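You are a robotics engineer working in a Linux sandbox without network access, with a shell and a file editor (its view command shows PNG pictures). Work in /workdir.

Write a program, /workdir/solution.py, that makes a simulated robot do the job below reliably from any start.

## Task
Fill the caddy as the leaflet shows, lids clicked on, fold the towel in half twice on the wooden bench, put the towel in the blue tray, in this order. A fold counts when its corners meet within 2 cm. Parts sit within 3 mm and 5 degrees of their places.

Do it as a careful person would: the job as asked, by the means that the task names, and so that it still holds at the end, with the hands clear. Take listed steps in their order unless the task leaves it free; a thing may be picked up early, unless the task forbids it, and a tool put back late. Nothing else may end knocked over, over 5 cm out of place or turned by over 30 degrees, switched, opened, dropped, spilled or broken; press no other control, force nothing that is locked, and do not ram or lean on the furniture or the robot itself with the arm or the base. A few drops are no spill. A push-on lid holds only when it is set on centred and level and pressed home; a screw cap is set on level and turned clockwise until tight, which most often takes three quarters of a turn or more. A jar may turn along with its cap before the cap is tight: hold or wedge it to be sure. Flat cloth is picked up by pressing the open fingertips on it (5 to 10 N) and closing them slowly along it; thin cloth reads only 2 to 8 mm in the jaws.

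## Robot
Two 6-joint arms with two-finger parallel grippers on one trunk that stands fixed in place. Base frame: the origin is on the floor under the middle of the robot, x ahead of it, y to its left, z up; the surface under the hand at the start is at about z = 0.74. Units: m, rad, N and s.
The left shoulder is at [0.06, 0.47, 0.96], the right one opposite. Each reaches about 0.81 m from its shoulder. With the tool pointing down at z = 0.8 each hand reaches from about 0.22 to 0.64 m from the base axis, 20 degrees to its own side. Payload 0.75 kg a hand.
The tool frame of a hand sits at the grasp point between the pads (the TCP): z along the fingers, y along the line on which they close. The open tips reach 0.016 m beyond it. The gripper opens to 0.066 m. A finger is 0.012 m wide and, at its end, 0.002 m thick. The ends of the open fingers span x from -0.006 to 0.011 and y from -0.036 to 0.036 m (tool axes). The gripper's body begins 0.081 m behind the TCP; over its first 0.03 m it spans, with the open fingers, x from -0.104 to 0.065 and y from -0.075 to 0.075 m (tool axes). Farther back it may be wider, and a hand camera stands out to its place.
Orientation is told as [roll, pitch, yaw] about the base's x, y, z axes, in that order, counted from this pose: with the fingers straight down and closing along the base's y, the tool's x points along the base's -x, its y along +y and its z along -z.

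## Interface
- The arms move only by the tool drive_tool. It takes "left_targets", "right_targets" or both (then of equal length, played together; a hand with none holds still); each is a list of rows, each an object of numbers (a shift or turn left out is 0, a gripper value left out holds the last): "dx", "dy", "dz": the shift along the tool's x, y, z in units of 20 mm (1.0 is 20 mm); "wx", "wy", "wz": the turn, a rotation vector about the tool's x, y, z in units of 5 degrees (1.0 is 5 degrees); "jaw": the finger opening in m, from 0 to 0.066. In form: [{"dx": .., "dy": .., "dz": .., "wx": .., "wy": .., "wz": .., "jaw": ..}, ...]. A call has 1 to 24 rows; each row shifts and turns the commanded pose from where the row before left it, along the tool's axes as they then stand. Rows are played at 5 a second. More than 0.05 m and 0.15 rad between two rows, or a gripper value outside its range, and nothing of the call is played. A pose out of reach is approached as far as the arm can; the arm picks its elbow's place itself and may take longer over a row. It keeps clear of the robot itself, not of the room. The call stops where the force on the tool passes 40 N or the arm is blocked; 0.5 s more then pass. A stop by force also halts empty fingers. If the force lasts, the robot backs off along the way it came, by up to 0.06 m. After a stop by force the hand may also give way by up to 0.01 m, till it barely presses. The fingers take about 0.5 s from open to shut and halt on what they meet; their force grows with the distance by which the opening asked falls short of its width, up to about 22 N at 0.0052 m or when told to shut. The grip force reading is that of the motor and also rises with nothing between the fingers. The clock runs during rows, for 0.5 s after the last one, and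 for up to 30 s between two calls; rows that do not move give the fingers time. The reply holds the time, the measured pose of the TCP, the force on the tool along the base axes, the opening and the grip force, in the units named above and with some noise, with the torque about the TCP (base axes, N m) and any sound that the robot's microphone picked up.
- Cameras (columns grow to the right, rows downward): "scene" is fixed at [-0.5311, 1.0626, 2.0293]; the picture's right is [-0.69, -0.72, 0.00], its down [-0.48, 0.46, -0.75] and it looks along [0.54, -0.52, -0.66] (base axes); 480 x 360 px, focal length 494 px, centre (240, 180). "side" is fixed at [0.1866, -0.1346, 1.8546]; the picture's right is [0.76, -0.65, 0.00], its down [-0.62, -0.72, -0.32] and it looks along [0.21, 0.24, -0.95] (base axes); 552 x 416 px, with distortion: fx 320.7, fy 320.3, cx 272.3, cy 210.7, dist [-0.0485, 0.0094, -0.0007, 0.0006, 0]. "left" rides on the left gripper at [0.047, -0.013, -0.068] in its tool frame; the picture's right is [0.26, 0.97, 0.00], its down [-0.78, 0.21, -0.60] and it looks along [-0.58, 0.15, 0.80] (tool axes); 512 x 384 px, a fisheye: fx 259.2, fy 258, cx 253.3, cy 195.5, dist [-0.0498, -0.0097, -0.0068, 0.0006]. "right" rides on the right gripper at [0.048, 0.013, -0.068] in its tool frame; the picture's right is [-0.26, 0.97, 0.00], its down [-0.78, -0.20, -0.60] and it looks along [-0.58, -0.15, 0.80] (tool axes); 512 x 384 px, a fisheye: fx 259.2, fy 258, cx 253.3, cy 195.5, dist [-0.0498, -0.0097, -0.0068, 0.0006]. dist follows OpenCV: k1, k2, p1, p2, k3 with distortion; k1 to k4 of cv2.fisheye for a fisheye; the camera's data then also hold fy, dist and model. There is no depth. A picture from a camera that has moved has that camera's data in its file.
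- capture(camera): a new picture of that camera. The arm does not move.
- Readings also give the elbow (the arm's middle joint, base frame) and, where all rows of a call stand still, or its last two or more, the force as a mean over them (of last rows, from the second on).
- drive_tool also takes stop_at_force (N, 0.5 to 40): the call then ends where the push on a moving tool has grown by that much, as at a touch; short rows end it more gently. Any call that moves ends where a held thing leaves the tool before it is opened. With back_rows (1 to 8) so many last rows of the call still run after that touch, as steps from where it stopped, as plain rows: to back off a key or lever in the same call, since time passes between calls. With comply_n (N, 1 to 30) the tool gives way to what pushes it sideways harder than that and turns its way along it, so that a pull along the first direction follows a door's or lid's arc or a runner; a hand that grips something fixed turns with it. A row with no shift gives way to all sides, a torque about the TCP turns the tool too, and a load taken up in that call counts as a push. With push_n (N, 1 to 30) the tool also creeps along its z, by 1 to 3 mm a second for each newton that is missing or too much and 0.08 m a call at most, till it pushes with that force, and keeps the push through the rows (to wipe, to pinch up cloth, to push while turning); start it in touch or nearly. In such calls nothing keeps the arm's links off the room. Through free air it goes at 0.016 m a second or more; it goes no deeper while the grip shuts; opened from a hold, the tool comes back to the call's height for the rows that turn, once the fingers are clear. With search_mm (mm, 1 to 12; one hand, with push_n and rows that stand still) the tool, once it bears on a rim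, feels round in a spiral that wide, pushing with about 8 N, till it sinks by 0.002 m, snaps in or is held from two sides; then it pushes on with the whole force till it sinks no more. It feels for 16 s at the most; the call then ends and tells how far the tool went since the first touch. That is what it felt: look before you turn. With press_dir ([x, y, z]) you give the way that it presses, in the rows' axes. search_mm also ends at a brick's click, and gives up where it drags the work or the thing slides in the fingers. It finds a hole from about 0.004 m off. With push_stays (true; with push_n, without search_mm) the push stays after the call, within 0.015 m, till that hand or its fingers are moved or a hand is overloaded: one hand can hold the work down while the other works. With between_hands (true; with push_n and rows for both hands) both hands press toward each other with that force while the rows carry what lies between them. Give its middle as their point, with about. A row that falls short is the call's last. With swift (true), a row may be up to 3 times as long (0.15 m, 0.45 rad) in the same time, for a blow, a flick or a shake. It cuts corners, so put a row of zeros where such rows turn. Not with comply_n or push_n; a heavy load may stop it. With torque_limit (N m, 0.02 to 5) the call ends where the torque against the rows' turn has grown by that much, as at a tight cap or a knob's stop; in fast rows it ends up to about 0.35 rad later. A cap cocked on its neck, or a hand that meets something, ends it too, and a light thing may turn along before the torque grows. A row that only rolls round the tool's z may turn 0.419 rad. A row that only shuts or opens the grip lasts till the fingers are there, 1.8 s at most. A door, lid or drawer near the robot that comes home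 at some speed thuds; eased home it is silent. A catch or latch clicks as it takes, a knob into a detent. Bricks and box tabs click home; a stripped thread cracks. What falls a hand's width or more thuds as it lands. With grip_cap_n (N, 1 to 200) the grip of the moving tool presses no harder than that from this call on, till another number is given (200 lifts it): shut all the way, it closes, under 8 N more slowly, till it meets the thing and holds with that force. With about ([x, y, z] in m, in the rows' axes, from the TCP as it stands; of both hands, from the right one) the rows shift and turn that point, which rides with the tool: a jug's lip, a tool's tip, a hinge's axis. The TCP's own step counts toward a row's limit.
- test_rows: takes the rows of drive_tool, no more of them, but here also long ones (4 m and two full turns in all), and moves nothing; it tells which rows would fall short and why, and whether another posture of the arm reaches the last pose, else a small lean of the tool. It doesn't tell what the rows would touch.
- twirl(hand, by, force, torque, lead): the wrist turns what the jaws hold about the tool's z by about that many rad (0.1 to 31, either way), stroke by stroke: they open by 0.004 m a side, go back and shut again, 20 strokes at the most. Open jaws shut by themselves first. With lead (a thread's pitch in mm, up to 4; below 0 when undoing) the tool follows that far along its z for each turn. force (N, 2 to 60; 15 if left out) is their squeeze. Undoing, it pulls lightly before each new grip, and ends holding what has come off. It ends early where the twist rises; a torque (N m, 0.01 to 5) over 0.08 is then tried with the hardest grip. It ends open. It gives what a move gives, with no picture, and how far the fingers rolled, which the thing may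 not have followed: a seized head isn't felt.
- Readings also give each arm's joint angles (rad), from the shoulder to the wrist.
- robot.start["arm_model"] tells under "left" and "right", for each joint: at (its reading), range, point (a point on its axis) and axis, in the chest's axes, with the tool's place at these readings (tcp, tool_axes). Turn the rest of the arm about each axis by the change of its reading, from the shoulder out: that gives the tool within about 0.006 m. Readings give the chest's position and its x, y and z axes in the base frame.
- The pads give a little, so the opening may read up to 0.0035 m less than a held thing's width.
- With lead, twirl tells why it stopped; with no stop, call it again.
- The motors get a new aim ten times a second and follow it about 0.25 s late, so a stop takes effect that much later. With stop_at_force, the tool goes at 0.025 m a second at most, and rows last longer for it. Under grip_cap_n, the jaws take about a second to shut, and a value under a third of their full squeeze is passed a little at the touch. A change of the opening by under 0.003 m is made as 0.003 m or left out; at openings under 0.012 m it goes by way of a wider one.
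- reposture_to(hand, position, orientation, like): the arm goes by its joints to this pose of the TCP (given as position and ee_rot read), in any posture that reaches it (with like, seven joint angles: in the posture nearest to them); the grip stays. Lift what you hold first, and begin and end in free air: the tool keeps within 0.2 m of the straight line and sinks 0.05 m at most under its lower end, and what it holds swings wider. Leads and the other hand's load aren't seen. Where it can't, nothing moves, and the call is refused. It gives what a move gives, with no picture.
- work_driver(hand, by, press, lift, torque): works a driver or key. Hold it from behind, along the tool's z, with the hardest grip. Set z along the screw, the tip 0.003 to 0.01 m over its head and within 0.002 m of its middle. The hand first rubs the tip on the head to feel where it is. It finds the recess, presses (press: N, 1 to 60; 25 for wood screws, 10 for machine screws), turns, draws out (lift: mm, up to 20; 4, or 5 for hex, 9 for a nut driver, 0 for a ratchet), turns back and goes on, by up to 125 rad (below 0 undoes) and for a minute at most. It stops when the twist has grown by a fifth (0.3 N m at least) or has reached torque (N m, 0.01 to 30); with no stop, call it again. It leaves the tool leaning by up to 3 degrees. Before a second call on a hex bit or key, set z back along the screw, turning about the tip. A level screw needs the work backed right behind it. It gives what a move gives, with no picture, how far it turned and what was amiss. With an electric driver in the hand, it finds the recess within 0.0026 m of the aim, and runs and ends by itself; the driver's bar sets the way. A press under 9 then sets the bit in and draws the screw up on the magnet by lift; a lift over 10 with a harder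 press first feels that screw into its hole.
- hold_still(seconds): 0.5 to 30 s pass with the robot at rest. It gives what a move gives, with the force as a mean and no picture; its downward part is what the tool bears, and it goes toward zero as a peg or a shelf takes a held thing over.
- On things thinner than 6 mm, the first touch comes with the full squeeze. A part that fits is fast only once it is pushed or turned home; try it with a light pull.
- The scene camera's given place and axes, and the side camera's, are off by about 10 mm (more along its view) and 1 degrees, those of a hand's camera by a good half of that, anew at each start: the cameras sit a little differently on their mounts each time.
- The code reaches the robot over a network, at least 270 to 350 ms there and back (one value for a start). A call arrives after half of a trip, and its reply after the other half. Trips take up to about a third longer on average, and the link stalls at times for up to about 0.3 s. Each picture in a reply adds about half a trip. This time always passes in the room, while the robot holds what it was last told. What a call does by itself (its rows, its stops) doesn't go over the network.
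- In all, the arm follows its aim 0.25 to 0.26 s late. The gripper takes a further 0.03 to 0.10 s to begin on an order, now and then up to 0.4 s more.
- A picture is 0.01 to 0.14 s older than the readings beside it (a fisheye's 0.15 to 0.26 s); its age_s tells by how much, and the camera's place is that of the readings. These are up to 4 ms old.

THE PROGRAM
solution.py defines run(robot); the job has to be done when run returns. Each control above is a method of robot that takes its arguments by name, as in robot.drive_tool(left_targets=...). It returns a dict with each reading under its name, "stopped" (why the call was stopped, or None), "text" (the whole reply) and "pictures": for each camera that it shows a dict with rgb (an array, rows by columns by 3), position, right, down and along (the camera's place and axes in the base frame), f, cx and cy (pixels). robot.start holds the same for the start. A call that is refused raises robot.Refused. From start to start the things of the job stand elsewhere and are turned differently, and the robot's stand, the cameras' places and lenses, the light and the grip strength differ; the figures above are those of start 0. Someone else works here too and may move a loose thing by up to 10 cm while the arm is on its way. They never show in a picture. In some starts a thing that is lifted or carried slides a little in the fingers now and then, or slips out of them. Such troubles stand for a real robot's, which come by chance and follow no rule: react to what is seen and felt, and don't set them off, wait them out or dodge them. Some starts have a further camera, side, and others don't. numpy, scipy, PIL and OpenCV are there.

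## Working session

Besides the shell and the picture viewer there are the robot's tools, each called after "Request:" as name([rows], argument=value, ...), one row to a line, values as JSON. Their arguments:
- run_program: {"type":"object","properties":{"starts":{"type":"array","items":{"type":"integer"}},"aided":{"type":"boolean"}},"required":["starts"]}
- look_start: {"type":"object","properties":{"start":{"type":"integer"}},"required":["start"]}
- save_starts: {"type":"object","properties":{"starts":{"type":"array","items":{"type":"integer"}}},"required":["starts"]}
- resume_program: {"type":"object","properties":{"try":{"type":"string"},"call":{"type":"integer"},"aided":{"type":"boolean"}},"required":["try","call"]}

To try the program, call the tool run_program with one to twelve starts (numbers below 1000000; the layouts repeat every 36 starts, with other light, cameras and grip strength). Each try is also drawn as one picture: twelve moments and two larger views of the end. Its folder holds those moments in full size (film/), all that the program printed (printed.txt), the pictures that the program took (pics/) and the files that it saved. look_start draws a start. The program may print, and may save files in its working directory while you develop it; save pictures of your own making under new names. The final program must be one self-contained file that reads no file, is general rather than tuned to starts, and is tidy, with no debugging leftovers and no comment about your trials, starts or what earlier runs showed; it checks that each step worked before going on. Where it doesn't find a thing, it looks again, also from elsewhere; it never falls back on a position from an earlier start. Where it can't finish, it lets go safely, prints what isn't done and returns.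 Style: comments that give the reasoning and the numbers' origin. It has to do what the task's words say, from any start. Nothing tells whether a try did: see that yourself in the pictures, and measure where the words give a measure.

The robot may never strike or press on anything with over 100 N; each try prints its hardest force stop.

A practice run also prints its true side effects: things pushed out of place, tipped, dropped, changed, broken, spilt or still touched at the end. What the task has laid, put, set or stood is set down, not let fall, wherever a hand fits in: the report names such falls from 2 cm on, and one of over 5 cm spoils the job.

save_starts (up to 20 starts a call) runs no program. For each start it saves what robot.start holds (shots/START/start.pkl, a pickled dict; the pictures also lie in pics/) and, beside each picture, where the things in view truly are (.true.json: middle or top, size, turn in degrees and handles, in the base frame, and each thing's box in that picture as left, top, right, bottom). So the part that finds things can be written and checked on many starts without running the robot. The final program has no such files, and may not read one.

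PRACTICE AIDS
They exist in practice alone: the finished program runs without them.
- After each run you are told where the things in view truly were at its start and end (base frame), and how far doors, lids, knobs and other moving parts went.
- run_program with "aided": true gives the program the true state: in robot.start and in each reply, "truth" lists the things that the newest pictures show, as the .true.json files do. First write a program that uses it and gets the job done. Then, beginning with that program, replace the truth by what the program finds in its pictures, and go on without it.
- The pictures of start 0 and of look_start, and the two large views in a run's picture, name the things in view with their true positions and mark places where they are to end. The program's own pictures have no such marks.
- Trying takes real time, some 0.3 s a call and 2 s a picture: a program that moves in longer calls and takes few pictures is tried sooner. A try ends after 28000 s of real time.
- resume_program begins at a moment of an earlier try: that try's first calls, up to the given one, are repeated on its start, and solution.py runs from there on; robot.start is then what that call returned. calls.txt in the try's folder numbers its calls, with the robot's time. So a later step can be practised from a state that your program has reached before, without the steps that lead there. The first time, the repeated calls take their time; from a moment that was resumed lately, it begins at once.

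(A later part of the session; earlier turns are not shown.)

```bash
cd /workdir; cat src/h_caddy.py
```

```text
# ---------------------------------------------------------------- room for the left hand

GRIP_POINT = np.array([0.003, 0, 0.008])    # the middle of the pads, in tool axes
# Boxes round the gripper's body (tool axes, mm): its rail, the bracket across it, the camera, the motor and wrist.
BODY = np.array([[[-30, -75, -111], [30, 75, -74]], [[-104, -30, -140], [65, 30, -81]],
                 [[35, -28, -95], [65, 3, -60]], [[-45, -45, -240], [45, 45, -111]]]) / 1000


def grip_pose(point, yaw, lean):
    axes = tool_axes(yaw, lean)
    return point - axes @ GRIP_POINT, axes


def yaw_of(axes):
    return angle_of(axes[:, 1]) - 90 * DEG


def hand_gap(points, opening):
    """How far these points (tool axes) are from the hand."""
    body = np.maximum(np.maximum(BODY[:, 0] - points[:, None], points[:, None] - BODY[:, 1]), 0)
    x, y, z = points[:, 0], np.abs(points[:, 1]) - opening / 2, points[:, 2]
    levels, *bounds = FINGER[::-1].T / 1000
    x0, x1, y0, y1 = (np.interp(z, levels, bound) for bound in bounds)
    finger = np.maximum([np.maximum(x0 - x, x - x1), np.maximum(y0 - y, y - y1), z - TIP], 0)
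    return np.minimum(np.linalg.norm(body, axis=2).min(1), np.linalg.norm(finger, axis=0))


def surfaces(things):
    return np.vstack([thing.world(thing.hull()) for thing in things])


def room(pose, opening, points, rise=0.0):
    """The least gap from the hand to these points or the bench, in this pose and on the way up from it."""
    position, axes = pose
    points = points[np.linalg.norm((points - position)[:, :2], axis=1) < 0.22] - position
    points = np.vstack([points - UP * z for z in np.arange(0, rise + 1e-6, 0.012)])
    lowest = position[2] + (BODY * axes[2]).min(1).sum(1).min()
    return hand_gap(points @ axes, opening).min(initial=lowest - BENCH_Z)


def reaches(arm, position, axes, spare=SPARE_REACH):
    """Whether the arm gets to this pose with its elbow up, its wrist well bent and no joint near its end."""
    if arm.spare_reach(position, axes) < spare:
        return False
    wrist = position - axes[:, 2] * arm.hand_length - arm.shoulder
    bearing = angle_of(wrist)
    joints, reached = arm.solve(position, axes, np.array([-bearing, 0.4, 1.4, 0, 1.2, wrap(yaw_of(axes) - bearing)]))
    return (reached and math.hypot(*wrist[:2]) > 0.13 and joints[4] > 0.2 and abs(joints[3]) < 1.1
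            and (arm.limits[2:, 0] + 0.12 < joints[2:]).all() and (joints[2:] < arm.limits[2:, 1] - 0.12).all()
            and not arm.meets_body(joints))


def best_yaw(arm, point, lean, usual, opening, points, rise, spare=SPARE_REACH):
    """The most room that the hand can have at this point, up to 10 mm, and the yaw nearest the usual one for it."""
    best = -1.0, None
    for aside in sorted(range(-170, 181, 10), key=abs):
        if best[0] >= 0.010 - abs(aside) * 2e-5:
            break
        position, axes = grip_pose(point, usual + aside * DEG, lean)
        merit = min(room((position, axes), opening, points, rise), 0.010) - abs(aside) * 2e-5
        if merit > best[0] and reaches(arm, position + UP * rise, axes, spare - 0.01) and reaches(arm, position, axes, spare):
            best = merit, usual + aside * DEG
    return best


def way_over(arm, pose, points, below):
    """Poses that lead up and across to over this one, clear of the points. The load hangs so far below the TCP."""
    (start, first), (end, last) = arm.goal, pose
    # The wrist cannot roll past the way that points back at the shoulder, so it turns the other way round.
    bearings = [angle_of(position - arm.shoulder) for position in (start, end)]
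    yaws = [bearing + wrap(yaw_of(axes) - bearing) for bearing, axes in zip(bearings, (first, last))]
    tilts = [turn_of(about_z(-yaw) @ axes @ TOOL_DOWN) for yaw, axes in zip(yaws, (first, last))]
    way = []
    for t in np.linspace(0, 1, 9):
        axes = about_z(yaws[0] + (yaws[1] - yaws[0]) * t) @ turn(tilts[0] + (tilts[1] - tilts[0]) * t) @ TOOL_DOWN
        way.append((start + (end - start) * t, axes))
    under = np.any([np.linalg.norm((points - position)[:, :2], axis=1) < 0.06 for position, _ in way], 0)
    level = min(max(start[2], end[2], points[under, 2].max(initial=BENCH_Z) + below + 0.018), 1.06)
    while level < 1.05 and min(room((at_height(position, level), axes), OPEN, points) for position, axes in way) < 0.015:
        level += 0.015
    poses = []
    for position, axes in way:
        position = at_height(position, level)
        while arm.spare_reach(position, axes) < 0.002:      # higher up the arm reaches less far
            position = position - unit((position - arm.shoulder) * [1, 1, 0]) * 0.003
        poses.append((position, axes))
    return poses


# ---------------------------------------------------------------- what goes where

class Item:
    """A step of the leaflet: the part, the hole that it goes to, and how it is held and set."""

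    def __init__(self, name, outline, colour, hole, grip, rise=0.0, entry=Caddy.TOP - Caddy.FLOOR):
        self.part = Part(name, outline, colour)
        self.place = Caddy.HOLES[hole] + UP * rise    # its foot when home, in the caddy's axes
        self.grip = grip        # the pads hold it this far over its foot
        self.entry = entry      # it starts to enter the hole, or to go over the neck, this far from home
        self.is_lid = rise > 0
        self.wide, self.loose = 2 * self.part.radius + 0.018, 2 * self.part.radius + 0.007    # to take it, to let it go
        self.rise = self.part.height - grip + 0.025     # so much higher, the fingertips are clear of it
        self.home = False

    def fills(self, opening):
        return -0.004 < opening - 2 * self.part.radius < 0.002     # the pads give a little


def leaflet_steps():
    """As the leaflet shows them, with the label in front: bottles at the back, shakers, then red and blue lids."""
    return ([Item('syrup bottle', BOTTLE, 'orange', 0, 0.062), Item('oil bottle', BOTTLE, 'yellow', 1, 0.062),
             Item('sugar shaker', SHAKER, 'white', 2, 0.040), Item('cocoa shaker', SHAKER, 'brown', 3, 0.040)]
            + [Item('bottle lid', BOTTLE_LID, 'red', hole, 0.020, 0.0893, 0.0112) for hole in (0, 1)]
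            + [Item('shaker lid', SHAKER_LID, 'blue', hole, 0.0115, 0.0561, 0.008) for hole in (2, 3)])


def label_share(view, caddy, others):
    """How much of the caddy's front is white where the label belongs; None if the view doesn't show that."""
    points = caddy.world([[-caddy.HALF, y, z] for y in np.linspace(-0.04, 0.04, 15) for z in (0.012, 0.017, 0.022)])
    eye = view.camera.position
    pixels = view.camera.project(points)
    shown = (sample(view.clear, pixels, cv2.BORDER_CONSTANT) > 0.99) & unblocked(points, eye, others, 0.003)
    if caddy.local(eye)[0] > -caddy.HALF or np.linalg.norm(pixels[21] - pixels[23]) < 2.0 or shown.mean() < 0.4:
        return None
    # The sides lie in shadow, so it is told by its want of colour and not by its brightness.
    return np.mean(sample(view.tint[..., 0], pixels[shown]) < 0.06)


# ---------------------------------------------------------------- filling the caddy

# The left hand's lookouts over the parts: place, yaw and lean. All are above the leaflet's ridge.
PART_LOOKOUTS = [((0.54, 0.46, 1.04), 0, 20), ((0.46, 0.50, 1.03), 0, 0), ((0.28, 0.46, 1.03), 0, 0)]
MORE_LOOKOUTS = [((0.40, 0.32, 1.03), 40, 0), ((0.56, 0.34, 1.04), 30, 15), ((0.55, 0.58, 1.04), -30, 15),
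                 ((0.38, 0.60, 1.03), -30, 0)]
# Leans for a grip, best first, and the reach to be spared with each. The farthest parts need the last ones.
LEANS = ([(lean * DEG, SPARE_REACH) for lean in (15, 20, 25, 10, 30, 35, 5, 0, 40, 45, 50)]
         + [(lean * DEG, 0.004) for lean in (35, 40, 45, 50, 55, 60)])
UPRIGHT = (0.012, 0.012, 1e-4)      # how far a standing part may seem to be tilted, by the camera's error (rad)
PARTS_AREA = np.array([0.54, 0.42, BENCH_Z]), (0.36, 0.30)     # the bench's left half: middle and half sizes


class Astray(Trouble):
    """Something isn't where it was last seen: a new look may help."""


class Filler:
    """The left hand's work on the caddy, and what it knows of the things there."""

    def __init__(self, rig):
        self.rig, self.arm, self.items = rig, rig.left, leaflet_steps()
        self.caddy = self.leaflet = None
        self.oriented = False               # whether the caddy's front is known
        self.loose = {}                     # item -> its part where it stands on the bench
        self.item = self.held = None        # what is in the hand, and its part in the tool's axes

    # -------- the things

    def things(self, but=None):
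        return [*filter(None, [self.caddy, self.leaflet]), *(part for item, part in self.loose.items() if item is not but)]

    @property
    def load(self):
        """The held part where it now is."""
        return self.held.at(self.arm.position + self.arm.axes @ self.held.foot, self.arm.axes @ self.held.axes)

    @load.setter
    def load(self, part):
        self.held = part.at((part.foot - self.arm.position) @ self.arm.axes, self.arm.axes.T @ part.axes)

    def look_out(self, lookouts):
        views = []
        for place, yaw, lean in lookouts:
            self.move((np.array(place), tool_axes(yaw * DEG, lean * DEG)), rest=2)
            self.rig.robot.tag='parts'  #D
            views.append(self.rig.look(self.arm))
            if self.item:
                views[-1].hide(surfaces([self.load]))
        return views

    def find_all(self, views):
        """Looks for the caddy and the loose parts in these views. True if all of them are there."""
        middle, slack = PARTS_AREA
        guess = either(self.caddy, FilledCaddy(Caddy(middle), [])).at(middle - AHEAD * 0.1)
        caddy = find_block(views, guess, (0.26, 0.24), 42 * DEG)
        if caddy is None:
            return False
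        self.caddy, self.loose = caddy, {}
        wanted = [item for item in self.items if not item.home and item is not self.item]
        # White is the least telling paint, so the sugar comes after all that has a white label.
        for item in sorted(wanted, key=lambda item: (item.is_lid, item.part.colour == 'white')):
            part = find_part(views, item.part, self.things(), middle, slack)
            if part:
                self.loose[item] = part
        return len(self.loose) == len(wanted)

    def look_over(self, views=()):
        """Finds everything anew, from above."""
        self.rise()
        views = [*views, *self.look_out(PART_LOOKOUTS)]
        if not self.find_all(views):
            self.find_all(views + self.look_out(MORE_LOOKOUTS))
        for t in self.things(): tell(self.rig,'found',t,0,self.rig.robot.truth)  #D

    def find_front(self):
        """Turns the caddy's axes so that the label is in front, looking at one side after the other."""
        if self.caddy is None:
            raise Astray('the caddy is nowhere to be seen')
        for quarter in (0, 2, 1, 3):
            bearing = angle_of(self.caddy.axes[:, 0]) + quarter * 90 * DEG
            caddy, share = self.caddy.at(self.caddy.foot, about_z(bearing)), None
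            for aslant in (0, 45, -45, 60, -60):
                yaw, back = bearing + aslant * DEG, 0.05 + abs(aslant) / 900
                pose = grip_pose(at_height(caddy.world([-caddy.HALF, 0, 0]) - along(yaw) * back, 0.93), yaw, 10 * DEG)
                if share is None and reaches(self.arm, *pose) and room(pose, OPEN, surfaces(self.things())) > 0.02:
                    self.travel(pose)
                    self.rig.robot.tag='label'  #D
                    view, others = self.rig.look(self.arm), list(self.loose.values())
                    found, agrees = fit(view, caddy, others, (0.004, 0.004, 0.002), (0.01, 0.01, 0.02))
                    share = label_share(view, found, others) if agrees > 0.55 else None
                    print('label',quarter,aslant,agrees,share)  #D
            if either(share, 0.0) > 0.4:
                self.caddy, self.oriented = caddy, True
                return
        raise Astray("the caddy's label is nowhere to be seen")

    # -------- moving

    def move(self, *poses, **options):
        self.follow(self.arm.path(*poses, **options))

    def follow(self, rows, free=True):
        arm, item = self.arm, self.item
        done = self.rig.play({arm: rows}, free)
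        if item and not item.fills(arm.opening):
            show(self.rig,arm,'LOST')  #D
            self.item = self.held = None
            self.rig.grip([arm], [item.wide] * 3)
            raise Astray(f'the {item.part.name} slipped out of the fingers')
        if not done and 'out of reach' not in self.rig.text:
            raise Astray('the left hand met something')

    def travel(self, pose, jaw=None):
        below = -(self.arm.axes @ self.held.foot)[2] if self.item else TIP
        poses = way_over(self.arm, pose, surfaces(self.things()), below)
        self.move(*poses, pose, step=0.03, jaw=jaw, rest=2)

    def rise(self):
        """Goes straight up, over everything on the bench."""
        position, axes = self.arm.goal
        if position[2] < 1.0:
            self.move(way_over(self.arm, (at_height(position, 1.02), axes), np.zeros((0, 3)), 0)[-1], rest=0)

    def sink(self, pose, heights):
        """Comes down to so high over the pose, step by step.

        A joint that turns back sticks for 2 to 4 mm, but steps that all go down bring the miss under 1 mm.
        """
        for height in heights:
            for _ in range(3):
                self.move((pose[0] + UP * height, pose[1]), step=0.012)
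                if self.arm.position[2] < pose[0][2] + height * 1.2 + 0.0018:
                    break

    def press(self, pose, height, push=0.0):
        """Takes the load down to so high over the pose, where it may meet something. Returns how high it stays."""
        end = pose[0] + UP * height, pose[1]
        self.follow(self.arm.path(end, step=0.005, rest=0) + [(*end, 0.0, push)] * (2 if push else 1), free=False)
        print('   press',round(height,4),push,((self.load.foot-pose[0]-pose[1]@self.held.foot)*1000).round(1),self.arm.force,self.arm.opening)  #D
        return (self.load.foot - pose[0] - pose[1] @ self.held.foot)[2]

    def holding_over(self, foot, yaw):
        """The pose with this yaw in which the held part stands upright on that foot."""
        axes = tool_axes(yaw, self.lean)
        axes = turn(np.cross(axes @ self.held.axes[:, 2], UP)) @ axes
        return foot - axes @ self.held.foot, axes

    @property
    def lean(self):
        return math.asin(-self.held.axes[0, 2])

    # -------- taking a part

    def set_yaw(self, item, lean):
        """Room and yaw for setting the item in. The camera is best on the caddy's front side, over the low shakers."""
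        point = self.caddy.world(item.place) + UP * item.grip
        others = [thing for thing in self.things(item) if thing is not self.caddy] + self.caddy.pieces()
        others = [thing for thing in others if np.linalg.norm((thing.foot - point)[:2]) > 0.01]     # but the lid's vessel
        return best_yaw(self.arm, point, lean, angle_of(self.caddy.axes[:, 0]), item.loose, surfaces(others), 0.06)

    def plan_grip(self, item):
        """Yaw and lean for taking the item, and whether it can go into the caddy in that grip."""
        arm, point, points = self.arm, self.loose[item].world(UP * item.grip), surfaces(self.things(item))
        plans = []
        for lean, spare in LEANS:
            gap, yaw = best_yaw(arm, point, lean, angle_of(point - arm.shoulder), item.wide, points, item.rise, spare)
            if yaw is None:
                continue
            gap -= abs(lean - LEANS[0][0]) * 0.003
            strain = max(0.0, SPARE_REACH - arm.spare_reach(*grip_pose(point, yaw, lean)))
            plans.append((0.4 * (gap - strain / 5), yaw, lean, False))      # a second grip has to win some room
            if gap > 0.003 and lean < 36 * DEG:
                plans.append((min(gap, self.set_yaw(item, lean)[0] + 0.003), yaw, lean, True))
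                if plans[-1][0] > 0.008:
                    break
        if not plans:
            raise Trouble(f'the {item.part.name} is out of reach')
        return max(plans)[1:]

    def pick_up(self, item, yaw, lean):
        part, others = self.loose[item], self.things(item)
        above = grip_pose(part.foot + UP * (item.grip + item.rise), yaw, lean)
        self.travel(above, item.wide)
        self.rig.robot.tag='above'  #D
        view = self.rig.look(self.arm)
        part, agrees = max((fit(view, part, others, (slack, slack, 0.003), UPRIGHT) for slack in (0.004, 0.008)),
                           key=lambda pair: pair[1])
        tell(self.rig,'above',part,agrees)  #D
        if agrees < 0.58:   # two thirds or more of a part's edges show where it is, half at most where it isn't
            raise Astray(f'the {part.name} has moved')
        for heights in ((0.012, 0.005, 0.0), (0.025, 0.012, 0.005, 0.0), (0.025, 0.012, 0.005, 0.0)):
            self.sink(grip_pose(part.foot + UP * item.grip, yaw, lean), heights)
            self.rig.robot.tag='at'  #D
            part, agrees = fit(self.rig.look(self.arm), part, others, (0.002, 0.002, 0.0015), UPRIGHT)
            tell(self.rig,'at',part,agrees)  #D
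            if agrees < 0.5:
                raise Astray(f'the {part.name} has moved')
            self.load = part
            miss = self.held.world(UP * item.grip) - GRIP_POINT
            print('   grip miss',(miss*1000).round(1))  #D
            if (np.abs(miss) < [0.002, 0.0035, 0.0028]).all():
                break
        else:
            raise Astray(f'the fingers do not get round the {part.name}')
        self.rig.grip([self.arm], [item.loose - 0.003, 0, 0, 0])
        self.item, self.held = item, self.held.at(self.held.foot - [0, miss[1], 0])     # the pads centre it
        del self.loose[item]
        self.move((self.arm.goal[0] + UP * 0.02, None), step=0.01)

    def release(self):
        item, self.item, self.held = self.item, None, None
        self.rig.grip([self.arm], [item.loose] * 3)
        self.move((self.arm.goal[0] + UP * item.rise, None), step=0.015)

    def see_load(self, view):
        """Measures how the part sits in the fingers: it may have slid down or swung between the pads."""
        arm = self.arm
        fits = [fit(view, self.load, [], (0.002 * size, 0.0005, 0.003 * size), (0.012, 0.04 * size, 1e-4), arm.axes,
                    arm.position + arm.axes @ GRIP_POINT) for size in (1, 3)]
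        part, agrees = fits[1] if fits[1][1] > fits[0][1] + 0.08 else fits[0]
        tell(self.rig,'held',part,agrees); before=self.held  #D
        if agrees > 0.45:
            self.load = part
        print('    slid',((self.held.foot-before.foot)*1000).round(1),round(self.lean/DEG,1),[round(f[1],2) for f in fits])  #D

    def put_down(self):
        """Stands the held part on the nearest free spot of the bench that is within easy reach."""
        arm, item, points = self.arm, self.item, surfaces(self.things())
        # The towel lies right of y = 0.31; the bench's left edge is 0.65 m from its middle.
        spots = np.mgrid[0.32:0.66:0.02, 0.35:self.rig.bench[1] + 0.60:0.02, BENCH_Z:1].reshape(3, -1).T
        gaps = np.array([np.linalg.norm((points - spot)[:, :2], axis=1).min() for spot in spots])
        for spot in spots[np.argsort(np.linalg.norm(spots - self.load.foot, axis=1) + 8 * np.maximum(0.055 - gaps, 0))]:
            gap, yaw = best_yaw(arm, spot + UP * item.grip, self.lean, angle_of(spot - arm.shoulder), item.wide, points, 0.06)
            if gap > 0.006:
                break
        else:
            raise Trouble(f'there is no room to put the {item.part.name} down')
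        self.travel(self.holding_over(spot + UP * 0.03, yaw))
        self.rig.robot.tag='park'  #D
        self.see_load(self.rig.look(arm))
        pose = self.holding_over(spot, yaw)
        self.sink(pose, (0.016, 0.010))
        for height in (0.004, 0.0, -0.004, -0.008):     # the bench's height is known to some 5 mm only
            if self.press(pose, height) > height + 0.0025:
                break
        self.loose[item] = item.part.at(at_height(self.load.foot, BENCH_Z))
        self.press(pose, (self.load.foot - spot)[2])
        self.release()

    # -------- setting it in

    def sight(self, slack):
        """Where the held part's foot belongs. One picture shows both, so the camera's own error drops out."""
        item, view = self.item, self.rig.look(self.arm)
        self.see_load(view)
        others = [self.load, *self.loose.values()]
        caddy, whole = fit(view, self.caddy, others, slack, (0.012, 0.012, 0.025))
        tell(self.rig,'caddy',caddy,whole)  #D
        # The parts have a millimetre of play in their holes, so the one thing that takes the load is fitted alone.
        place = caddy.world(item.place)
        base, *rest = sorted(caddy.pieces(), key=lambda thing: np.linalg.norm((thing.foot - place)[:2]))
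        swing = 1e-4 if item.is_lid else 0.01
        found, agrees = fit(view, base, rest + others, (0.001,) * 3, (0.008, 0.008, swing), pivot=place)
        tell(self.rig,'vessel',found,agrees)  #D
        if whole < 0.42 or max(whole, agrees) < 0.56:      # in the wrong place, half of the edges agree at most
            raise Astray('the caddy has moved')
        print('   off',((self.load.foot-place)*1000).round(1),'place',place)  #D
        return caddy, found.world(base.local(place)) if agrees > 0.5 else place

    def enter(self, place, yaw, aside):
        """Starts the part into its hole or over its neck. Returns the pose in which it is home, or None if it catches."""
        item = self.item
        # The arm gives outward when it presses, so an aim 1 mm inward is the middle of what goes in.
        aim = place - unit((place - self.arm.shoulder) * [1, 1, 0]) * 0.001 + aside
        pose = self.holding_over(aim, yaw)
        for _ in range(3):
            self.sink(pose, item.entry + np.array([0.009, 0.006, 0.003]))
            print('   gate',((self.load.foot-aim-UP*item.entry)*1000).round(1))  #D
            if np.linalg.norm((self.load.foot - aim)[:2]) < 0.0012:
                break
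        depth = min(0.005, item.entry / 2)
        self.press(pose, item.entry - 0.001)
        return pose if self.press(pose, item.entry - depth) < item.entry - depth / 2 else None

    def push_home(self, pose):
        """True once a lid has clicked, which takes 6 to 16 N, or a vessel stands on its hole's floor."""
        if not self.item.is_lid:
            self.press(pose, 0.005)
            for push in (2, 6):
                if self.press(pose, 0.0, push) < 0.003:
                    return True
            # Close to its own body the robot holds the hand back. What is well in its hole slides home by itself.
            return self.arm.force[2] < 6 and self.press(pose, 0.0) < 0.010
        for push in (4, 10, 16, 22):
            if 'snap' not in self.rig.text:
                self.press(pose, 0.0, push)
        return 'snap' in self.rig.text

    def check_home(self, item, place):
        self.rig.robot.tag='after'  #D
        part, agrees = fit(self.rig.look(self.arm), item.part.at(place), self.things(), (0.004, 0.004, 0.003), UPRIGHT)
        tell(self.rig,'after',part,agrees)  #D
        if agrees < 0.45:
            raise Astray(f'the {part.name} has not stayed in its place')
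        item.home = True
        self.caddy.inside = self.caddy.inside + [item.part.at(item.place)]

    def set_in(self):
        item = self.item
        gap, yaw = self.set_yaw(item, self.lean)
        print('set',gap,yaw and np.degrees(yaw))  #D
        if gap < 0.001:
            return self.put_down()
        # The first look is from over everything in the caddy, in case that has been moved.
        self.caddy = self.caddy.at(at_height(self.caddy.foot, BENCH_Z))
        place = self.caddy.world(item.place)
        level = max(place[2] + item.entry + 0.035, surfaces([self.caddy])[:, 2].max() + 0.018)
        self.travel(self.holding_over(at_height(place, level), yaw))
        self.rig.robot.tag='over'  #D
        caddy, place = self.sight((0.006, 0.006, 0.003))
        self.caddy = caddy.at(caddy.foot, about_z(angle_of(caddy.axes[:, 0])))
        for attempt in range(6):
            self.sink(self.holding_over(place + UP * item.entry, yaw), (0.022, 0.013))
            caddy, place = self.sight((0.004, 0.004, 0.002))
            # A picture tells little of the distance, so the height stays as first seen.
            self.caddy = caddy.at(at_height(caddy.foot, self.caddy.foot[2]), about_z(angle_of(caddy.axes[:, 0])))
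            pose = self.enter(place, yaw, along(attempt * 2.4) * 0.0012 * (attempt > 1))
            if pose and self.push_home(pose):
                self.press(pose, (self.load.foot - place)[2])   # eases off, so that the hand doesn't jerk on opening
                self.release()
                return self.check_home(item, place)
            print('CAUGHT')  #D
            self.follow(self.arm.path((self.arm.goal[0] + UP * (item.entry + 0.01 - (self.load.foot - place)[2]), None),
                                      step=0.008), free=False)
        self.put_down()

    # -------- the whole step

    def keep_trying(self, step, done):
        """Repeats the step until it is done, looking everything over whenever something has gone astray."""
        trouble = None
        for _ in range(8):
            try:
                if trouble:
                    self.look_over()
                    trouble = None
                step()
            except Astray as error:
                print('ASTRAY',error)  #D
                trouble = error
            if done():
                return
        raise either(trouble, Trouble('a part does not go home'))

    def bring(self, item):
        if self.item is None:
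            if item not in self.loose:
                raise Astray(f'the {item.part.name} is nowhere to be seen')
            yaw, lean, direct = self.plan_grip(item)
            print('plan',item.part.name,self.loose[item].foot,round(yaw/DEG),round(lean/DEG),direct,self.rig.robot.last['t'])  #D
            self.pick_up(item, yaw, lean)
            if not direct:
                return self.put_down()
        self.set_in()

    def get_bearings(self, views):
        """Finds the leaflet, the caddy and the parts, and which way round the caddy stands."""
        self.leaflet = find_block(views, Leaflet(self.rig.bench + [0.2, 0.02, 0]), (0.15, 0.2), 21 * DEG)
        self.look_over(views[::2])
        self.keep_trying(self.find_front, lambda: self.oriented)

    def fill(self):
        self.get_bearings(survey(self.rig))
        for item in self.items:
            self.keep_trying(lambda: self.bring(item), lambda: item.home)
        self.rise()
```

```bash
cd /workdir; cat src/b_calib.py src/c_shapes.py src/d_find.py
```

```text
# ---------------------------------------------------------------- calibration on the bench's edges

# The bench top measures 0.68 by 1.30 m and stands square to the robot, its middle within 0.1 m of the place below.
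BENCH_HALF = np.array([0.34, 0.65, 0])
BENCH_MIDDLE = np.array([0.56, 0.03, BENCH_Z])
OUTWARD = np.array([[-1.0, 0, 0], [0, 1, 0], [0, -1, 0]])    # its back edge lies in shadow


def bench_edges(view):
    """For each edge of the bench that the view shows: its outward way and pixels along it."""
    wood = grow(grow(view.is_wood(), -2), 2)
    inner = np.argwhere(grow(wood, -2))[::23, ::-1]
    rim = np.argwhere(wood & ~grow(wood, -1) & ~grow(view.hidden, 4))[:, ::-1]
    rim = rim[(rim > 5).all(1) & (rim < np.array(wood.shape[::-1]) - 6).all(1)]
    rim, inner = (pixels[view.camera.rays(pixels)[:, 2] < -0.3] for pixels in (rim, inner))
    rim_rays, inner_rays, places = view.camera.rays(rim), view.camera.rays(inner), view.camera.on_plane(rim)
    slack = 0.11 + 0.4 * np.linalg.norm(places - view.camera.position, axis=1) ** 2   # 6 degrees, seen aslant
    smooth = cv2.GaussianBlur(view.rgb.astype(np.float32), (0, 0), 0.8)
    pick = np.random.default_rng(0)
    for outward in OUTWARD:
        near = np.flatnonzero(np.abs((places - BENCH_MIDDLE) @ outward - BENCH_HALF @ np.abs(outward)) < slack)
        if len(near) < 60:
            continue
        # A straight edge and the camera span a plane. Try those through pairs of rim pixels: the bench's
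        # edge runs about the right way, has many rim pixels on it and next to no wood beyond it.
        normals = unit(np.cross(*rim_rays[pick.choice(near, (2, 800))]))
        normals *= np.sign(normals @ outward)[:, None]
        square = unit(normals * [1, 1, 0]) @ outward > math.cos(16 * DEG)
        on = np.abs(normals @ rim_rays[near].T) < 0.005
        score = on.sum(1) * square * ((normals @ inner_rays.T > 0.01).mean(1) < 0.01)
        if score.max() < 60:
            continue
        chosen = near[on[np.argmax(score)]]
        chosen = chosen[np.argsort(places[chosen] @ np.cross(outward, UP))]
        chosen = chosen[np.linspace(0, len(chosen) - 1, 16).astype(int)]
        # The mask ends a little early, as colours blur: go on to the steepest change.
        across = unit(view.camera.project(view.camera.position + rim_rays[chosen] + normals[np.argmax(score)] * 0.01)
                      - rim[chosen])
        steps = np.arange(-2, 4.6, 0.25)
        profile = sample(smooth, rim[chosen, None] + across[:, None] * steps[:, None])
        change = np.linalg.norm(profile[:, 4:] - profile[:, :-4], axis=-1)
        yield outward, rim[chosen] + across * steps[2:-2][np.argmax(change, 1), None]


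def calibrate(views):
    """Finds each arm's wrist error from views of the bench's edges. Returns the bench's middle."""
    arms = list(dict.fromkeys(view.arm for view in views))
    whose = [arms.index(view.arm) for view in views]
    seen = [(i, outward, ray) for i, view in enumerate(views)
            for outward, pixels in bench_edges(view) for ray in view.arm.mount.rays(pixels)]
    index, outward, rays = (np.array(column) for column in zip(*seen))
    spins = np.array([view.arm.wrist_axes(view.joints) for view in views])
    positions, readings = (np.array([view.reading[k] for view in views]) for k in (0, 1))
    mounts = np.array([view.arm.mount.position for view in views])
    size = 2 + 6 * len(arms)

    # The unknowns count in their expected sizes: the bench's place 0.1 m, wrist offsets 3 degrees,
    # the mount's turn 0.5 degrees, and a single view's own error 0.6 degrees and 2 mm.
    def unpack(x):
        per_arm, per_view = x[2:size].reshape(-1, 6), x[size:].reshape(-1, 6)
        return (BENCH_MIDDLE + np.r_[x[:2], 0] * 0.1, per_arm[:, :3] * 3 * DEG, per_arm[:, 3:] * 0.5 * DEG,
                per_view[:, :3] * 0.6 * DEG, per_view[:, 3:] * 0.002)

    def tool_turns(wrists, strays):
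        first, second, third = (turns(spins[:, k] * wrists[whose, k, None]) for k in range(3))
        return turns(strays) @ first @ second @ third @ readings

    def residuals(x):
        middle, wrists, twists, strays, shifts = unpack(x)
        axes = tool_turns(wrists, strays)
        eyes = (positions + shifts + np.einsum('nij,nj->ni', axes, mounts))[index]
        gap = ((middle - eyes) * outward).sum(1) + np.abs(outward) @ BENCH_HALF
        normals = unit(outward * (eyes[:, 2:] - BENCH_Z) + UP * gap[:, None])
        miss = np.einsum('nij,nj,ni->n', (axes @ turns(twists)[whose])[index], rays, normals) / 0.004
        return np.r_[x, miss / (1 + (miss / limit) ** 2) ** 0.45]

    x = np.zeros(size + 6 * len(views))
    for limit in (30, 6, 2):    # pixels; ever less weight for what lies far off
        x = least_squares(residuals, x, method='lm', ftol=1e-3).x
    middle, wrists, twists, strays, _ = unpack(x)
    for arm, wrist, twist in zip(arms, wrists, twists):
        arm.wrist_error, arm.mount = wrist, arm.mount.moved(twist=twist)
        arm.wood = np.median([view.wood for view in views if view.arm is arm], 0)
        arm.goal = arm.position, arm.axes
    for view, axes in zip(views, tool_turns(wrists, strays)):
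        view.place(axes)
    calibrate.debug = x[size:].reshape(-1, 6), residuals(x)[len(x):], index, outward, twists  #D
    return middle


# Where the left hand looks from (the right one mirrors it): place, yaw and lean. Between them they show
# the whole working area and two edges of the bench, with each wrist joint turned differently.
LOOKOUTS = [((0.30, 0.22, 1.06), -10, -10), ((0.32, 0.38, 1.02), -40, 0), ((0.47, 0.28, 1.03), -100, 0)]


def survey(rig, shift=(0, 0, 0)):
    """Looks over the bench with both hands and calibrates them on the way. Returns the views."""
    views = []
    for place, yaw, lean in LOOKOUTS:
        rig.play({arm: arm.path((np.add(place, shift) * [1, arm.side, 1], tool_axes(yaw * DEG * arm.side, lean * DEG)),
                                jaw=OPEN, rest=2) for arm in rig.arms})
        rig.robot.tag='cal'  #D
        views += [rig.look(arm) for arm in rig.arms]
    rig.bench = calibrate(views)
    return views


# ---------------------------------------------------------------- the rigid things and their edges

class Solid:
    """A rigid thing: the middle of its foot, and its axes with z up through it."""

    def __init__(self, foot, axes=np.eye(3)):
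        self.foot, self.axes = np.array(foot, float), axes

    def local(self, points):
        return (points - self.foot) @ self.axes

    def world(self, points):
        return np.asarray(points) @ self.axes.T + self.foot

    def at(self, foot, axes=None):
        twin = copy.copy(self)
        twin.foot, twin.axes = np.array(foot, float), either(axes, self.axes)
        return twin

    def gap(self, points):
        """About how far these points are from the surface; negative inside."""
        return self.local_gap(self.local(points))


def circle(radius, z, angles):
    """Points of a level circle, and its direction at each."""
    cos, sin, zero = np.cos(angles), np.sin(angles), np.zeros(len(angles))
    return np.c_[radius * cos, radius * sin, zero + z], np.c_[-sin, cos, zero]


def line(start, end, spacing=0.003):
    """Points along a straight edge, and its direction at each."""
    start, end = np.array(start, float), np.array(end, float)
    count = max(1, round(np.linalg.norm(end - start) / spacing))
    return start + (end - start) * (np.arange(count)[:, None] + 0.5) / count, np.tile(unit(end - start), (count, 1))


# Outlines from the foot up: height and radius (mm), and the paint from there on. Fitted to close-up pictures.
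BOTTLE = [(0, 18.5, 'body'), (1.5, 20, 'body'), (51, 20, 'white'), (73.3, 20, 'body'), (78, 20, 'body'),
          (84, 18.7, 'body'), (89.2, 15.7, 'body'), (89.3, 11.9, 'white'), (100.5, 11.9, 'white'), (100.6, 5, 'white'),
          (118, 2, 'white')]
SHAKER = [(0, 18, 'body'), (2, 20, 'body'), (28.5, 20, 'white'), (51, 20, 'body'), (55, 20, 'body'), (56, 19, 'body'),
          (56.1, 16.7, 'white'), (62.5, 16.7, 'white'), (64, 15.2, 'white')]
BOTTLE_LID = [(0, 15.05, 'body'), (33.2, 15.05, 'body'), (33.7, 14.55, 'body')]
SHAKER_LID = [(0, 20.3, 'body'), (12.9, 20.3, 'body'), (14.4, 18.8, 'body')]


class Part(Solid):
    """A bottle, shaker or lid: a turned shape."""

    def __init__(self, name, outline, colour):
        super().__init__([0, 0, BENCH_Z])
        self.name, self.colour = name, colour
        self.levels, self.radii = np.array([row[:2] for row in outline], float).T / 1000
        self.paints = [colour if row[2] == 'body' else row[2] for row in outline]
        self.height, self.radius = self.levels[-1], self.radii.max()
        self.slopes = np.diff(self.radii) / np.diff(self.levels)

    def local_gap(self, points):
        radius, z = np.hypot(points[..., 0], points[..., 1])[..., None], points[..., 2:]
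        within = np.clip(z, self.levels[:-1], self.levels[1:])
        out = radius - self.radii[:-1] - self.slopes * (within - self.levels[:-1])
        return np.where(within == z, out / np.hypot(1, self.slopes), np.hypot(np.maximum(out, 0), z - within)).min(-1)

    def edges(self, eye):
        """The outline as seen from the eye, and the borders between paints (all in the part's axes)."""
        distance, bearing = math.hypot(*eye[:2]), angle_of(eye)
        # A stretch faces the eye at those angles from the eye's bearing whose cosine is over this limit.
        limits = (self.radii[:-1] + self.slopes * (eye[2] - self.levels[:-1])) / distance
        found = []
        for k in np.flatnonzero((np.abs(limits) < 1) & (np.diff(self.levels) > 0.002)):
            for angle in bearing + np.array([-1, 1]) * math.acos(limits[k]):
                found.append(line(*(along(angle) * self.radii[i] + UP * self.levels[i] for i in (k, k + 1))))
        limits = np.r_[np.sign(eye[2]) * 2, limits, np.sign(self.height - eye[2]) * 2]    # with the foot and the top
        for k, (z, radius) in enumerate(zip(self.levels, self.radii)):
            angles = np.linspace(-math.pi, math.pi, max(4, round(radius * 2100)), endpoint=False)
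            below, above = np.cos(angles) > limits[k], np.cos(angles) > limits[k + 1]
            shown = (below != above) | (below & (k > 0 and self.paints[k] != self.paints[k - 1]))
            found.append(circle(radius, z, bearing + angles[shown]))
        return found

    def hull(self):
        """Points all over its outside."""
        levels = np.unique(np.r_[self.levels, np.arange(0, self.height, 0.015)])
        return np.vstack([circle(np.interp(z, self.levels, self.radii), z, np.arange(16) * 22.5 * DEG)[0] for z in levels])

    def marks(self):
        """Points that show a paint (weight above 0) or must not, with the x axis towards the eye."""
        near, sides = np.array([-38, 0, 38]) * DEG, np.array([-90, 90]) * DEG
        inside, outside = [], [(circle(self.radius + 0.006, 0, np.zeros(1))[0], self.colour)]
        for k in np.flatnonzero((np.diff(self.levels) > 0.009) & (self.radii[1:] > 0.01)):
            for z in np.linspace(self.levels[k], self.levels[k + 1], 5)[[1, 3]]:
                inside.append((circle(self.radii[k], z, near)[0], self.paints[k]))
                outside.append((circle(self.radii[k] + 0.006, z, sides)[0], self.paints[k]))
        if self.radii[-1] > 0.01:
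            inside.append((circle(self.radii[-1] * 0.7, self.height, np.arange(6) * 60 * DEG)[0], self.paints[-1]))
            outside.append((circle(self.radius + 0.006, self.height, np.array([130, 180, 230]) * DEG)[0], self.paints[-1]))
        return [(points, paint, weight * len(points) / sum(len(mark[0]) for mark in marks))
                for marks, weight in ((inside, 1.0), (outside, -0.5)) for points, paint in marks]


class Caddy(Solid):
    """A block with four holes. Its x axis points away from the side that has the label."""
    HALF, TOP, FLOOR, PITCH, HOLE = 0.066, 0.030, 0.008, 0.031, 0.021
    HOLES = np.array([[1, 1, 0], [1, -1, 0], [-1, 1, 0], [-1, -1, 0]]) * PITCH + UP * FLOOR
    LABEL = np.array([-HALF, 0.043, 0.0255])    # its upper left corner; it is 17 mm high
    name = 'caddy'

    def local_gap(self, points):
        x, y, z = np.abs(points[..., 0]), np.abs(points[..., 1]), points[..., 2]
        block = np.maximum(np.maximum(x, y) - self.HALF, z - self.TOP)
        return np.maximum(block, np.minimum(self.HOLE - np.hypot(x - self.PITCH, y - self.PITCH), z - self.FLOOR))

    def edges(self, eye):
        found = []
        for quarter in range(4):
            way, other = along(quarter * 90 * DEG), along((quarter + 1) * 90 * DEG)
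            middle = way * self.HALF + UP * self.TOP
            facing = unit(eye - middle) @ way
            if facing < 0 or quarter != 2:
                found.append(line(middle - other * 0.054, middle + other * 0.054, 0.004))     # the corners are rounded
            elif facing > 0.2:      # the label's upper border outshines the edge above it
                found.append(line(self.LABEL, self.LABEL * [1, -1, 1], 0.004))
            points, ways = circle(self.HOLE, self.TOP, np.arange(0, 360, 10) * DEG)
            found.append((points + (way + other) * self.PITCH, ways))
        return found

    def hull(self):
        return np.mgrid[-self.HALF:self.HALF:12j, -self.HALF:self.HALF:12j, self.TOP:1].reshape(3, -1).T

    def marks(self):
        def square(half, z):
            return np.array([about_z(quarter * 90 * DEG) @ [half, y, z] for quarter in range(4) for y in (-0.04, 0, 0.04)])
        holes = np.vstack([circle(0.015, self.TOP - self.FLOOR, np.arange(5) * 72 * DEG)[0] + hole for hole in self.HOLES])
        top = np.vstack([square(0.059, self.TOP), square(0.0, self.TOP)])
        return [(top, 'caddy', 0.7), (top, 'hollow', -0.25), (holes, 'hollow', 0.3), (square(0.075, self.TOP), 'caddy', -0.25)]


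class FilledCaddy(Caddy):
    """The caddy and the parts that stand in it, which are given in its axes, as one thing."""

    def __init__(self, caddy, inside):
        super().__init__(caddy.foot, caddy.axes)
        self.inside = inside

    def local_gap(self, points):
        return np.min([super().local_gap(points), *(part.gap(points) for part in self.inside)], 0)

    def edges(self, eye):
        return super().edges(eye) + [(part.world(points), ways) for part in self.inside
                                     for points, ways in part.edges(part.local(eye))]

    def hull(self):
        return np.vstack([super().hull(), *(part.world(part.hull()) for part in self.inside)])

    def pieces(self):
        """The bare caddy and then each part, where they stand."""
        return [Caddy(self.foot, self.axes), *(part.at(self.world(part.foot), self.axes) for part in self.inside)]


class Leaflet(Solid):
    """A sheet that stands like a tent, its ridge along y."""
    DEPTH, HALF, HEIGHT = 0.0965, 0.21, 0.265
    name = 'leaflet'

    def local_gap(self, points):
        slope = unit(np.array([self.HEIGHT, self.DEPTH]))
        roof = (np.abs(points[..., 0]) - self.DEPTH) * slope[0] + points[..., 2] * slope[1]
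        return np.maximum(np.maximum(roof, points[..., 2] - self.HEIGHT), np.abs(points[..., 1]) - self.HALF)

    def front(self, y, share):
        return [self.DEPTH * (share - 1), y, self.HEIGHT * share]

    def edges(self, eye):
        corners = [self.front(side * self.HALF, share) for side, share in ((1, 1), (1, 0), (-1, 0), (-1, 1))]
        return [line(a, b, 0.01) for a, b in zip(corners, corners[1:])]

    def hull(self):
        front = np.array([self.front(y, share) for y in np.linspace(-1, 1, 15) * self.HALF for share in np.linspace(0, 1, 24)])
        return np.vstack([front, front * [-1, 1, 1]])

    def marks(self):
        ends, across = (-self.HALF, self.HALF), np.linspace(-0.19, 0.19, 9)
        paper = ([self.front(y * 0.96, share) for y in ends for share in (0.05, 0.15, 0.3, 0.5, 0.7, 0.9)]
                 + [self.front(y, share) for y in across for share in (0.04, 0.5)])
        bench = [[x, y * 1.07, 0] for y in ends for x in np.linspace(-0.1, 0, 5)] + [[-0.108, y, 0] for y in across]
        return [(np.array(paper), 'white', 0.5), (np.array(paper), 'wood', -0.5), (np.array(bench), 'wood', 0.5)]


def unblocked(points, eye, solids, margin):
    """Which of the points the eye sees past these solids, each taken as so much larger."""
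    reach = np.geomspace(0.002, 0.25, 40)[:, None]
    rays = points[:, None] + unit(eye - points)[:, None] * reach
    clear = np.ones(len(points), bool)
    for solid in solids:
        clear &= solid.gap(rays).min(1) > margin
    return clear


def shown_edges(view, solid, others):
    """The solid's edge points that the view shows, as pixels, their normals and the points themselves."""
    camera = view.camera
    points, ways = (np.vstack(column) for column in zip(*solid.edges(solid.local(camera.position))))
    points, ways = solid.world(points), ways @ solid.axes.T
    pixels = camera.project(points)
    shown = sample(view.clear, pixels, cv2.BORDER_CONSTANT) > 0.99
    shown[shown] = (unblocked(points[shown], camera.position, [solid], -0.0002)
                    & unblocked(points[shown], camera.position, others, 0.0015))
    normals = unit(camera.project(points + ways * 1e-4) - pixels)[:, ::-1] * [1, -1]
    return pixels[shown], normals[shown], points[shown]


def fit(view, solid, others, shift, twist, axes=np.eye(3), pivot=None):
    """The solid moved so that its edges lie on those of the picture, and the share of them that then do.

    shift and twist tell how far off its place (m) and turn (rad) may be, along and about the given axes.
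    """
    spread = np.r_[shift, twist]
    pivot = solid.foot if pivot is None else pivot

    def moved(x):
        rotation = turn(axes @ (x[3:] * spread[3:]))
        return solid.at(pivot + axes @ (x[:3] * spread[:3]) + rotation @ (solid.foot - pivot), rotation @ solid.axes)

    def linearised(x):
        pixels, normals, points = shown_edges(view, moved(x), others)
        steps = np.concatenate([np.tile(axes.T[:, None], (1, len(points), 1)), np.cross(axes.T[:, None], points - pivot)])
        return pixels, normals, (view.camera.project(points + steps * 1e-4) - pixels) * (spread / 1e-4)[:, None, None]

    pixels, normals, slopes = linearised(np.zeros(6))
    if len(pixels) < 20:
        return solid, 0.0
    # First many random poses, to find the one that has the most contrast across its edges.
    x = np.zeros(6)
    for scale in (1.0, 0.3):
        tries = x + np.random.default_rng(0).normal(size=(1500, 6)) * scale
        tensor = sample(view.contrast, pixels + np.einsum('tk,kni->tni', tries, slopes))
        across = np.einsum('tnk,nk->tn', tensor, normals[:, [0, 0, 1]] * normals[:, [0, 1, 1]] * [1, 2, 1])
        x = tries[np.argmax(np.sqrt(np.maximum(across, 0)).mean(1) * (1 - 0.004 * (tries ** 2).sum(1)))]
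    # Then each point goes to the steepest change of colour near it.
    for span in (3.0, 2.0, 1.5, 1.5):
        pixels, normals, slopes = linearised(x)
        if len(pixels) < 20:
            return solid, 0.0
        steps = np.arange(-span - 1.25, span + 1.26, 0.25)
        profile = sample(view.smooth, pixels[:, None] + normals[:, None] * steps[:, None])
        change = np.linalg.norm(profile[:, 8:] - profile[:, :-8], axis=-1)
        peak = np.argmax(change[:, 1:-1], 1) + 1
        before, top, after = (change[np.arange(len(peak)), peak + k] for k in (-1, 0, 1))
        misses = steps[4:-4][peak] + 0.125 * np.clip((after - before) / (2 * top - before - after + 1e-6), -1, 1)
        sure = (top >= before) & (top >= after) & (top > 5)
        matrix, step = np.einsum('kni,ni->nk', slopes, normals), np.zeros(6)
        for _ in range(4):      # neighbouring points err alike, so all together count as 40
            weights = sure * np.minimum(top / 20, 1) / (1 + ((misses - matrix @ step) / (span / 3)) ** 2)
            weights = weights * min(1, 40 / len(pixels)) / 0.4 ** 2
            step = np.linalg.solve(matrix.T * weights @ matrix + np.eye(6), matrix.T * weights @ misses - x)
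        x = x + step
    fit.debug = pixels, normals, misses - matrix @ step, sure, x  #D
    return moved(x), np.mean(sure & (np.abs(misses - matrix @ step) < 0.8))


# ---------------------------------------------------------------- finding the rigid things

def likeness(view, solid, feet, bearings):
    """How well the view's paints match the solid, standing at each of these places: 1.5 at best, 0 if unseen."""
    cos, sin = np.cos(bearings)[:, None], np.sin(bearings)[:, None]
    total = 0.0
    for points, paint, weight in solid.marks():
        x, y, z = points.T
        places = feet[:, None] + np.dstack([x * cos - y * sin, x * sin + y * cos, z + 0 * cos])
        total = total + weight * view.at(places, view.paints[paint]).mean(1)
    return total


def places_round(middle, slack, step):
    xs, ys = (np.arange(-round(side / step), round(side / step) + 1) * step for side in np.broadcast_to(slack, 2))
    return np.array([[x, y, 0] for x in xs for y in ys]) + middle


def settle_on_edges(views, scores, solid, others, slack, swing=0.0):
    """Fits the solid in the two views that match it best. Returns it upright on the bench, or None."""
    fits = [fit(views[i], solid, others, (slack, slack, 0.002), (0.01, 0.01, swing + 1e-4))
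            for i in np.argsort(scores)[::-1][:2] if scores[i] > 0.45]
    fits = [found for found, share in fits if share > 0.55]
    settle_on_edges.debug = np.round(scores, 1), len(fits)  #D
    if not fits:
        return None
    return solid.at(at_height(np.mean([found.foot for found in fits], 0), BENCH_Z), about_z(angle_of(fits[0].axes[:, 0])))


def find_block(views, guess, slack, swing):
    """The caddy or the leaflet, up to so far from the guess and turned by up to so much; or None."""
    for step, twist in ((0.012, 7 * DEG), (0.003, 2 * DEG)):
        feet = places_round(guess.foot, slack, step)
        bearings = angle_of(guess.axes[:, 0]) + np.arange(-round(swing / twist), round(swing / twist) + 1) * twist
        feet, bearings = np.repeat(feet, len(bearings), 0), np.tile(bearings, len(feet))
        scores = np.array([likeness(view, guess, feet, bearings) for view in views])
        best = np.argmax(np.maximum(scores, -0.2).sum(0))
        guess, slack, swing = guess.at(feet[best], about_z(bearings[best])), step, twist
    return settle_on_edges(views, scores[:, best], guess, [], 0.004, 2 * DEG)


def find_part(views, part, others, middle, slack):
    """The part, standing on the bench up to so far from the middle and clear of the other things; or None."""
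    feet = places_round(at_height(middle, BENCH_Z), slack, 0.004)
    for other in others:
        feet = feet[other.gap(feet + UP * 0.004) > part.radius - 0.008]
    # Only places where some view shows the body's paint are worth the full test.
    low = feet + UP * min(part.height * 0.7, 0.02)
    feet = feet[np.any([view.at(low + unit((view.camera.position - low) * [1, 1, 0]) * part.radius * 0.8,
                                view.paints[part.colour]) > 0 for view in views], 0)]
    if not len(feet):
        return None
    scores = []
    for view in views:
        eye = view.camera.position
        score = likeness(view, part, feet, np.arctan2(eye[1] - feet[:, 1], eye[0] - feet[:, 0]))
        scores.append(score * unblocked(feet + UP * part.height / 2, eye, others, 0.0))
    scores = np.array(scores)
    # A view from afar is blurred and its aim less sure, so it counts less.
    nearness = np.array([np.minimum(1, 0.35 / np.linalg.norm(feet - view.camera.position, axis=1)) ** 2 for view in views])
    total = (np.where(scores > 0, scores ** 2, scores) * nearness).sum(0)
    for _ in range(3):
        best = np.argmax(total)
        found = settle_on_edges(views, scores[:, best], part.at(feet[best]), others, 0.003)
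        if found and scores[:, best].max() > 0.7:
            return found
        total[np.linalg.norm(feet - feet[best], axis=1) < 0.025] = -np.inf
    return None
```

```bash
cd /workdir; cat dev/sol_towel.py; cat dev/ed.py; cat dev/ps.sh; cat dev/cl.py; cat dev/tv.py; cat dev/q24.py; ls runs | tail -20
```

```text
exec(open('/workdir/dev/x.py').read())
def run(robot):
    sp=Spy(robot); rig=Rig(sp)
    try:
        strip,tray=first_fold(rig); packet=second_fold(rig,strip,tray); put_in_tray(rig,packet,tray)
    finally: sp.save()
def sub(f,a,b,n=1):
    s=open(f).read(); assert s.count(a)>=1,(f,a)
    if n==1: assert s.count(a)==1,(f,a,s.count(a))
    open(f,'w').write(s.replace(a,b))
def between(f,a,b,new):
    s=open(f).read(); assert s.count(a)==1,(f,a,s.count(a)); i=s.index(a); j=s.index(b,i) if b else len(s)
    open(f,'w').write(s[:i]+new+s[j:])
A,B,C,D,E,F,G,H,I=('/workdir/src/'+n+'.py' for n in('a_base','b_calib','c_shapes','d_find','e_clothsee','f_cloth','g_towel','h_caddy','i_run'))
#!/bin/bash
# summary of whole runs
for d in $(ls -d /workdir/runs/$1_start* | sort -V); do echo "== $(basename $d): $(grep -c '^plan' $d/out.txt) plans, $(grep -c 'snap' $d/out.txt) snaps, $(grep -c 'CAUGHT' $d/out.txt) caught, $(grep -c ' gate' $d/out.txt) gates | $(grep -E '^Done|^Stopped|^The hands' $d/out.txt | cut -c1-${2:-90})"; grep -E "ASTRAY|LOST|STOPPED|Trouble|False|thud|out of reach" $d/out.txt | cut -c1-150 | head -${3:-8}; tail -2 $d/printed.txt 2>/dev/null | cut -c1-200; done
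import sys,re,glob,numpy as np
# compact cloth log: corners relative to corner 0
for d in sorted(glob.glob(f'/workdir/runs/{sys.argv[1]}*'),key=lambda d:int(re.search(r'start(\d+)',d)[1])):
    print('==',d.split('/')[-1])
    for l in open(d+'/out.txt'):
        m=re.match(r'\[(\d+)\] (.*) corners (\[\[.*\]\]) top (\S+) open (\S+)',l)
        if m and re.search(sys.argv[2],m[2]):
            C=np.array(eval(m[3])); sp=max(np.linalg.norm(a-b) for a in C for b in C)
            if sp<150: print(f'  {m[2]:8s}',C[0].tolist(),*[(c-C[0]).tolist() for c in C[1:]],'spread',int(sp),'top',m[4])
            else: print(f'  {m[2]:8s}',C[0].tolist(),(C[1]-C[0]).tolist(),C[3].tolist(),(C[2]-C[3]).tolist(),'top',m[4])
        elif len(sys.argv)>3 and re.search(sys.argv[3],l): print('    ',re.sub(r' +',' ',re.sub(r' p=\[.*?\]| eR=\[.*?\]| t=\S+','',l))[:150].strip())
# towel pictures of runs: tv.py "run run" "tag|tag" cam cols scale
import sys,re
from sheet import *
ims=[];lab=[]
for run in sys.argv[1].split():
    P=load(run)['pics']; first=[i for i,p in enumerate(P) if p['tag']==(sys.argv[6] if len(sys.argv)>6 else 'start')]; first=first[0] if first else 0
    for i,p in enumerate(P):
        if i>=first and re.fullmatch(sys.argv[2],p['tag']) and p['cam'] in sys.argv[3].split():
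            im=p['rgb']
            if p['cam'] in('scene','side'):
                t=[t for t in p['truth'] if t['name']=='towel']
                if t and 'box' in t[0]:
                    b=np.array(t[0]['box']); c=(b[:2]+b[2:])//2; r=max(40,(b[2:]-b[:2]).max()*0.62); x0=int(np.clip(c[0]-r*4/3,0,im.shape[1]-r*8/3)); y0=int(np.clip(c[1]-r,0,im.shape[0]-2*r)); x0,y0=max(x0,0),max(y0,0)
                    im=cv2.resize(im[y0:int(y0+2*r),x0:int(x0+r*8/3)],(512,384),interpolation=cv2.INTER_CUBIC)
            ims.append(im); lab.append(f"{run.split('start')[-1]} {p['call']} {p['tag']}")
sheet(ims,int(sys.argv[4]),float(sys.argv[5]),lab); print(len(ims))
import sys,re,glob,numpy as np
num=lambda s:np.array([float(x) for x in s.split()])
for d in sorted(sum((glob.glob(f'/workdir/runs/{r}_*/out.txt') for r in sys.argv[1:]),[])):
    s=open(d).read()
    if 'fold 1 corners' not in s: continue
    s=s[s.rindex('start corners'):]; C=np.array(eval(re.search(r'corners (\[\[.*?\]\])',s)[1]))[:,:2]; F=np.array(eval(re.search(r'fold 1 corners (\[\[.*?\]\])',s)[1]))[:,:2]
    o=[]
    for h,a,b,sg in (('r',0,1,1),('l',3,2,-1)):
        p=num(re.search(r'shut '+h+r' p=\[(.*?)\]',s)[1])[:2]*1000+(np.array([0,4]) if h=='l' else 0); u=(C[b]-C[a])/np.linalg.norm(C[b]-C[a]); m=(C[a]+C[b])/2
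        o.append(f"{h} along {(p-m)@u:5.1f} inset {sg*((p-m)@[-u[1],u[0]]):5.1f} -> {(F[b]-F[a]).tolist()}")
    print(d.split('/')[-2],*o)
032_start27
032_start30
032_start32
032_start34
032_start4
032_start5
032_start6
033_start27
034_start25
034_start27
034_start34
035_start27
036_start12
036_start14
036_start19
036_start27
036_start3
036_start31
036_start7
036_start8
```

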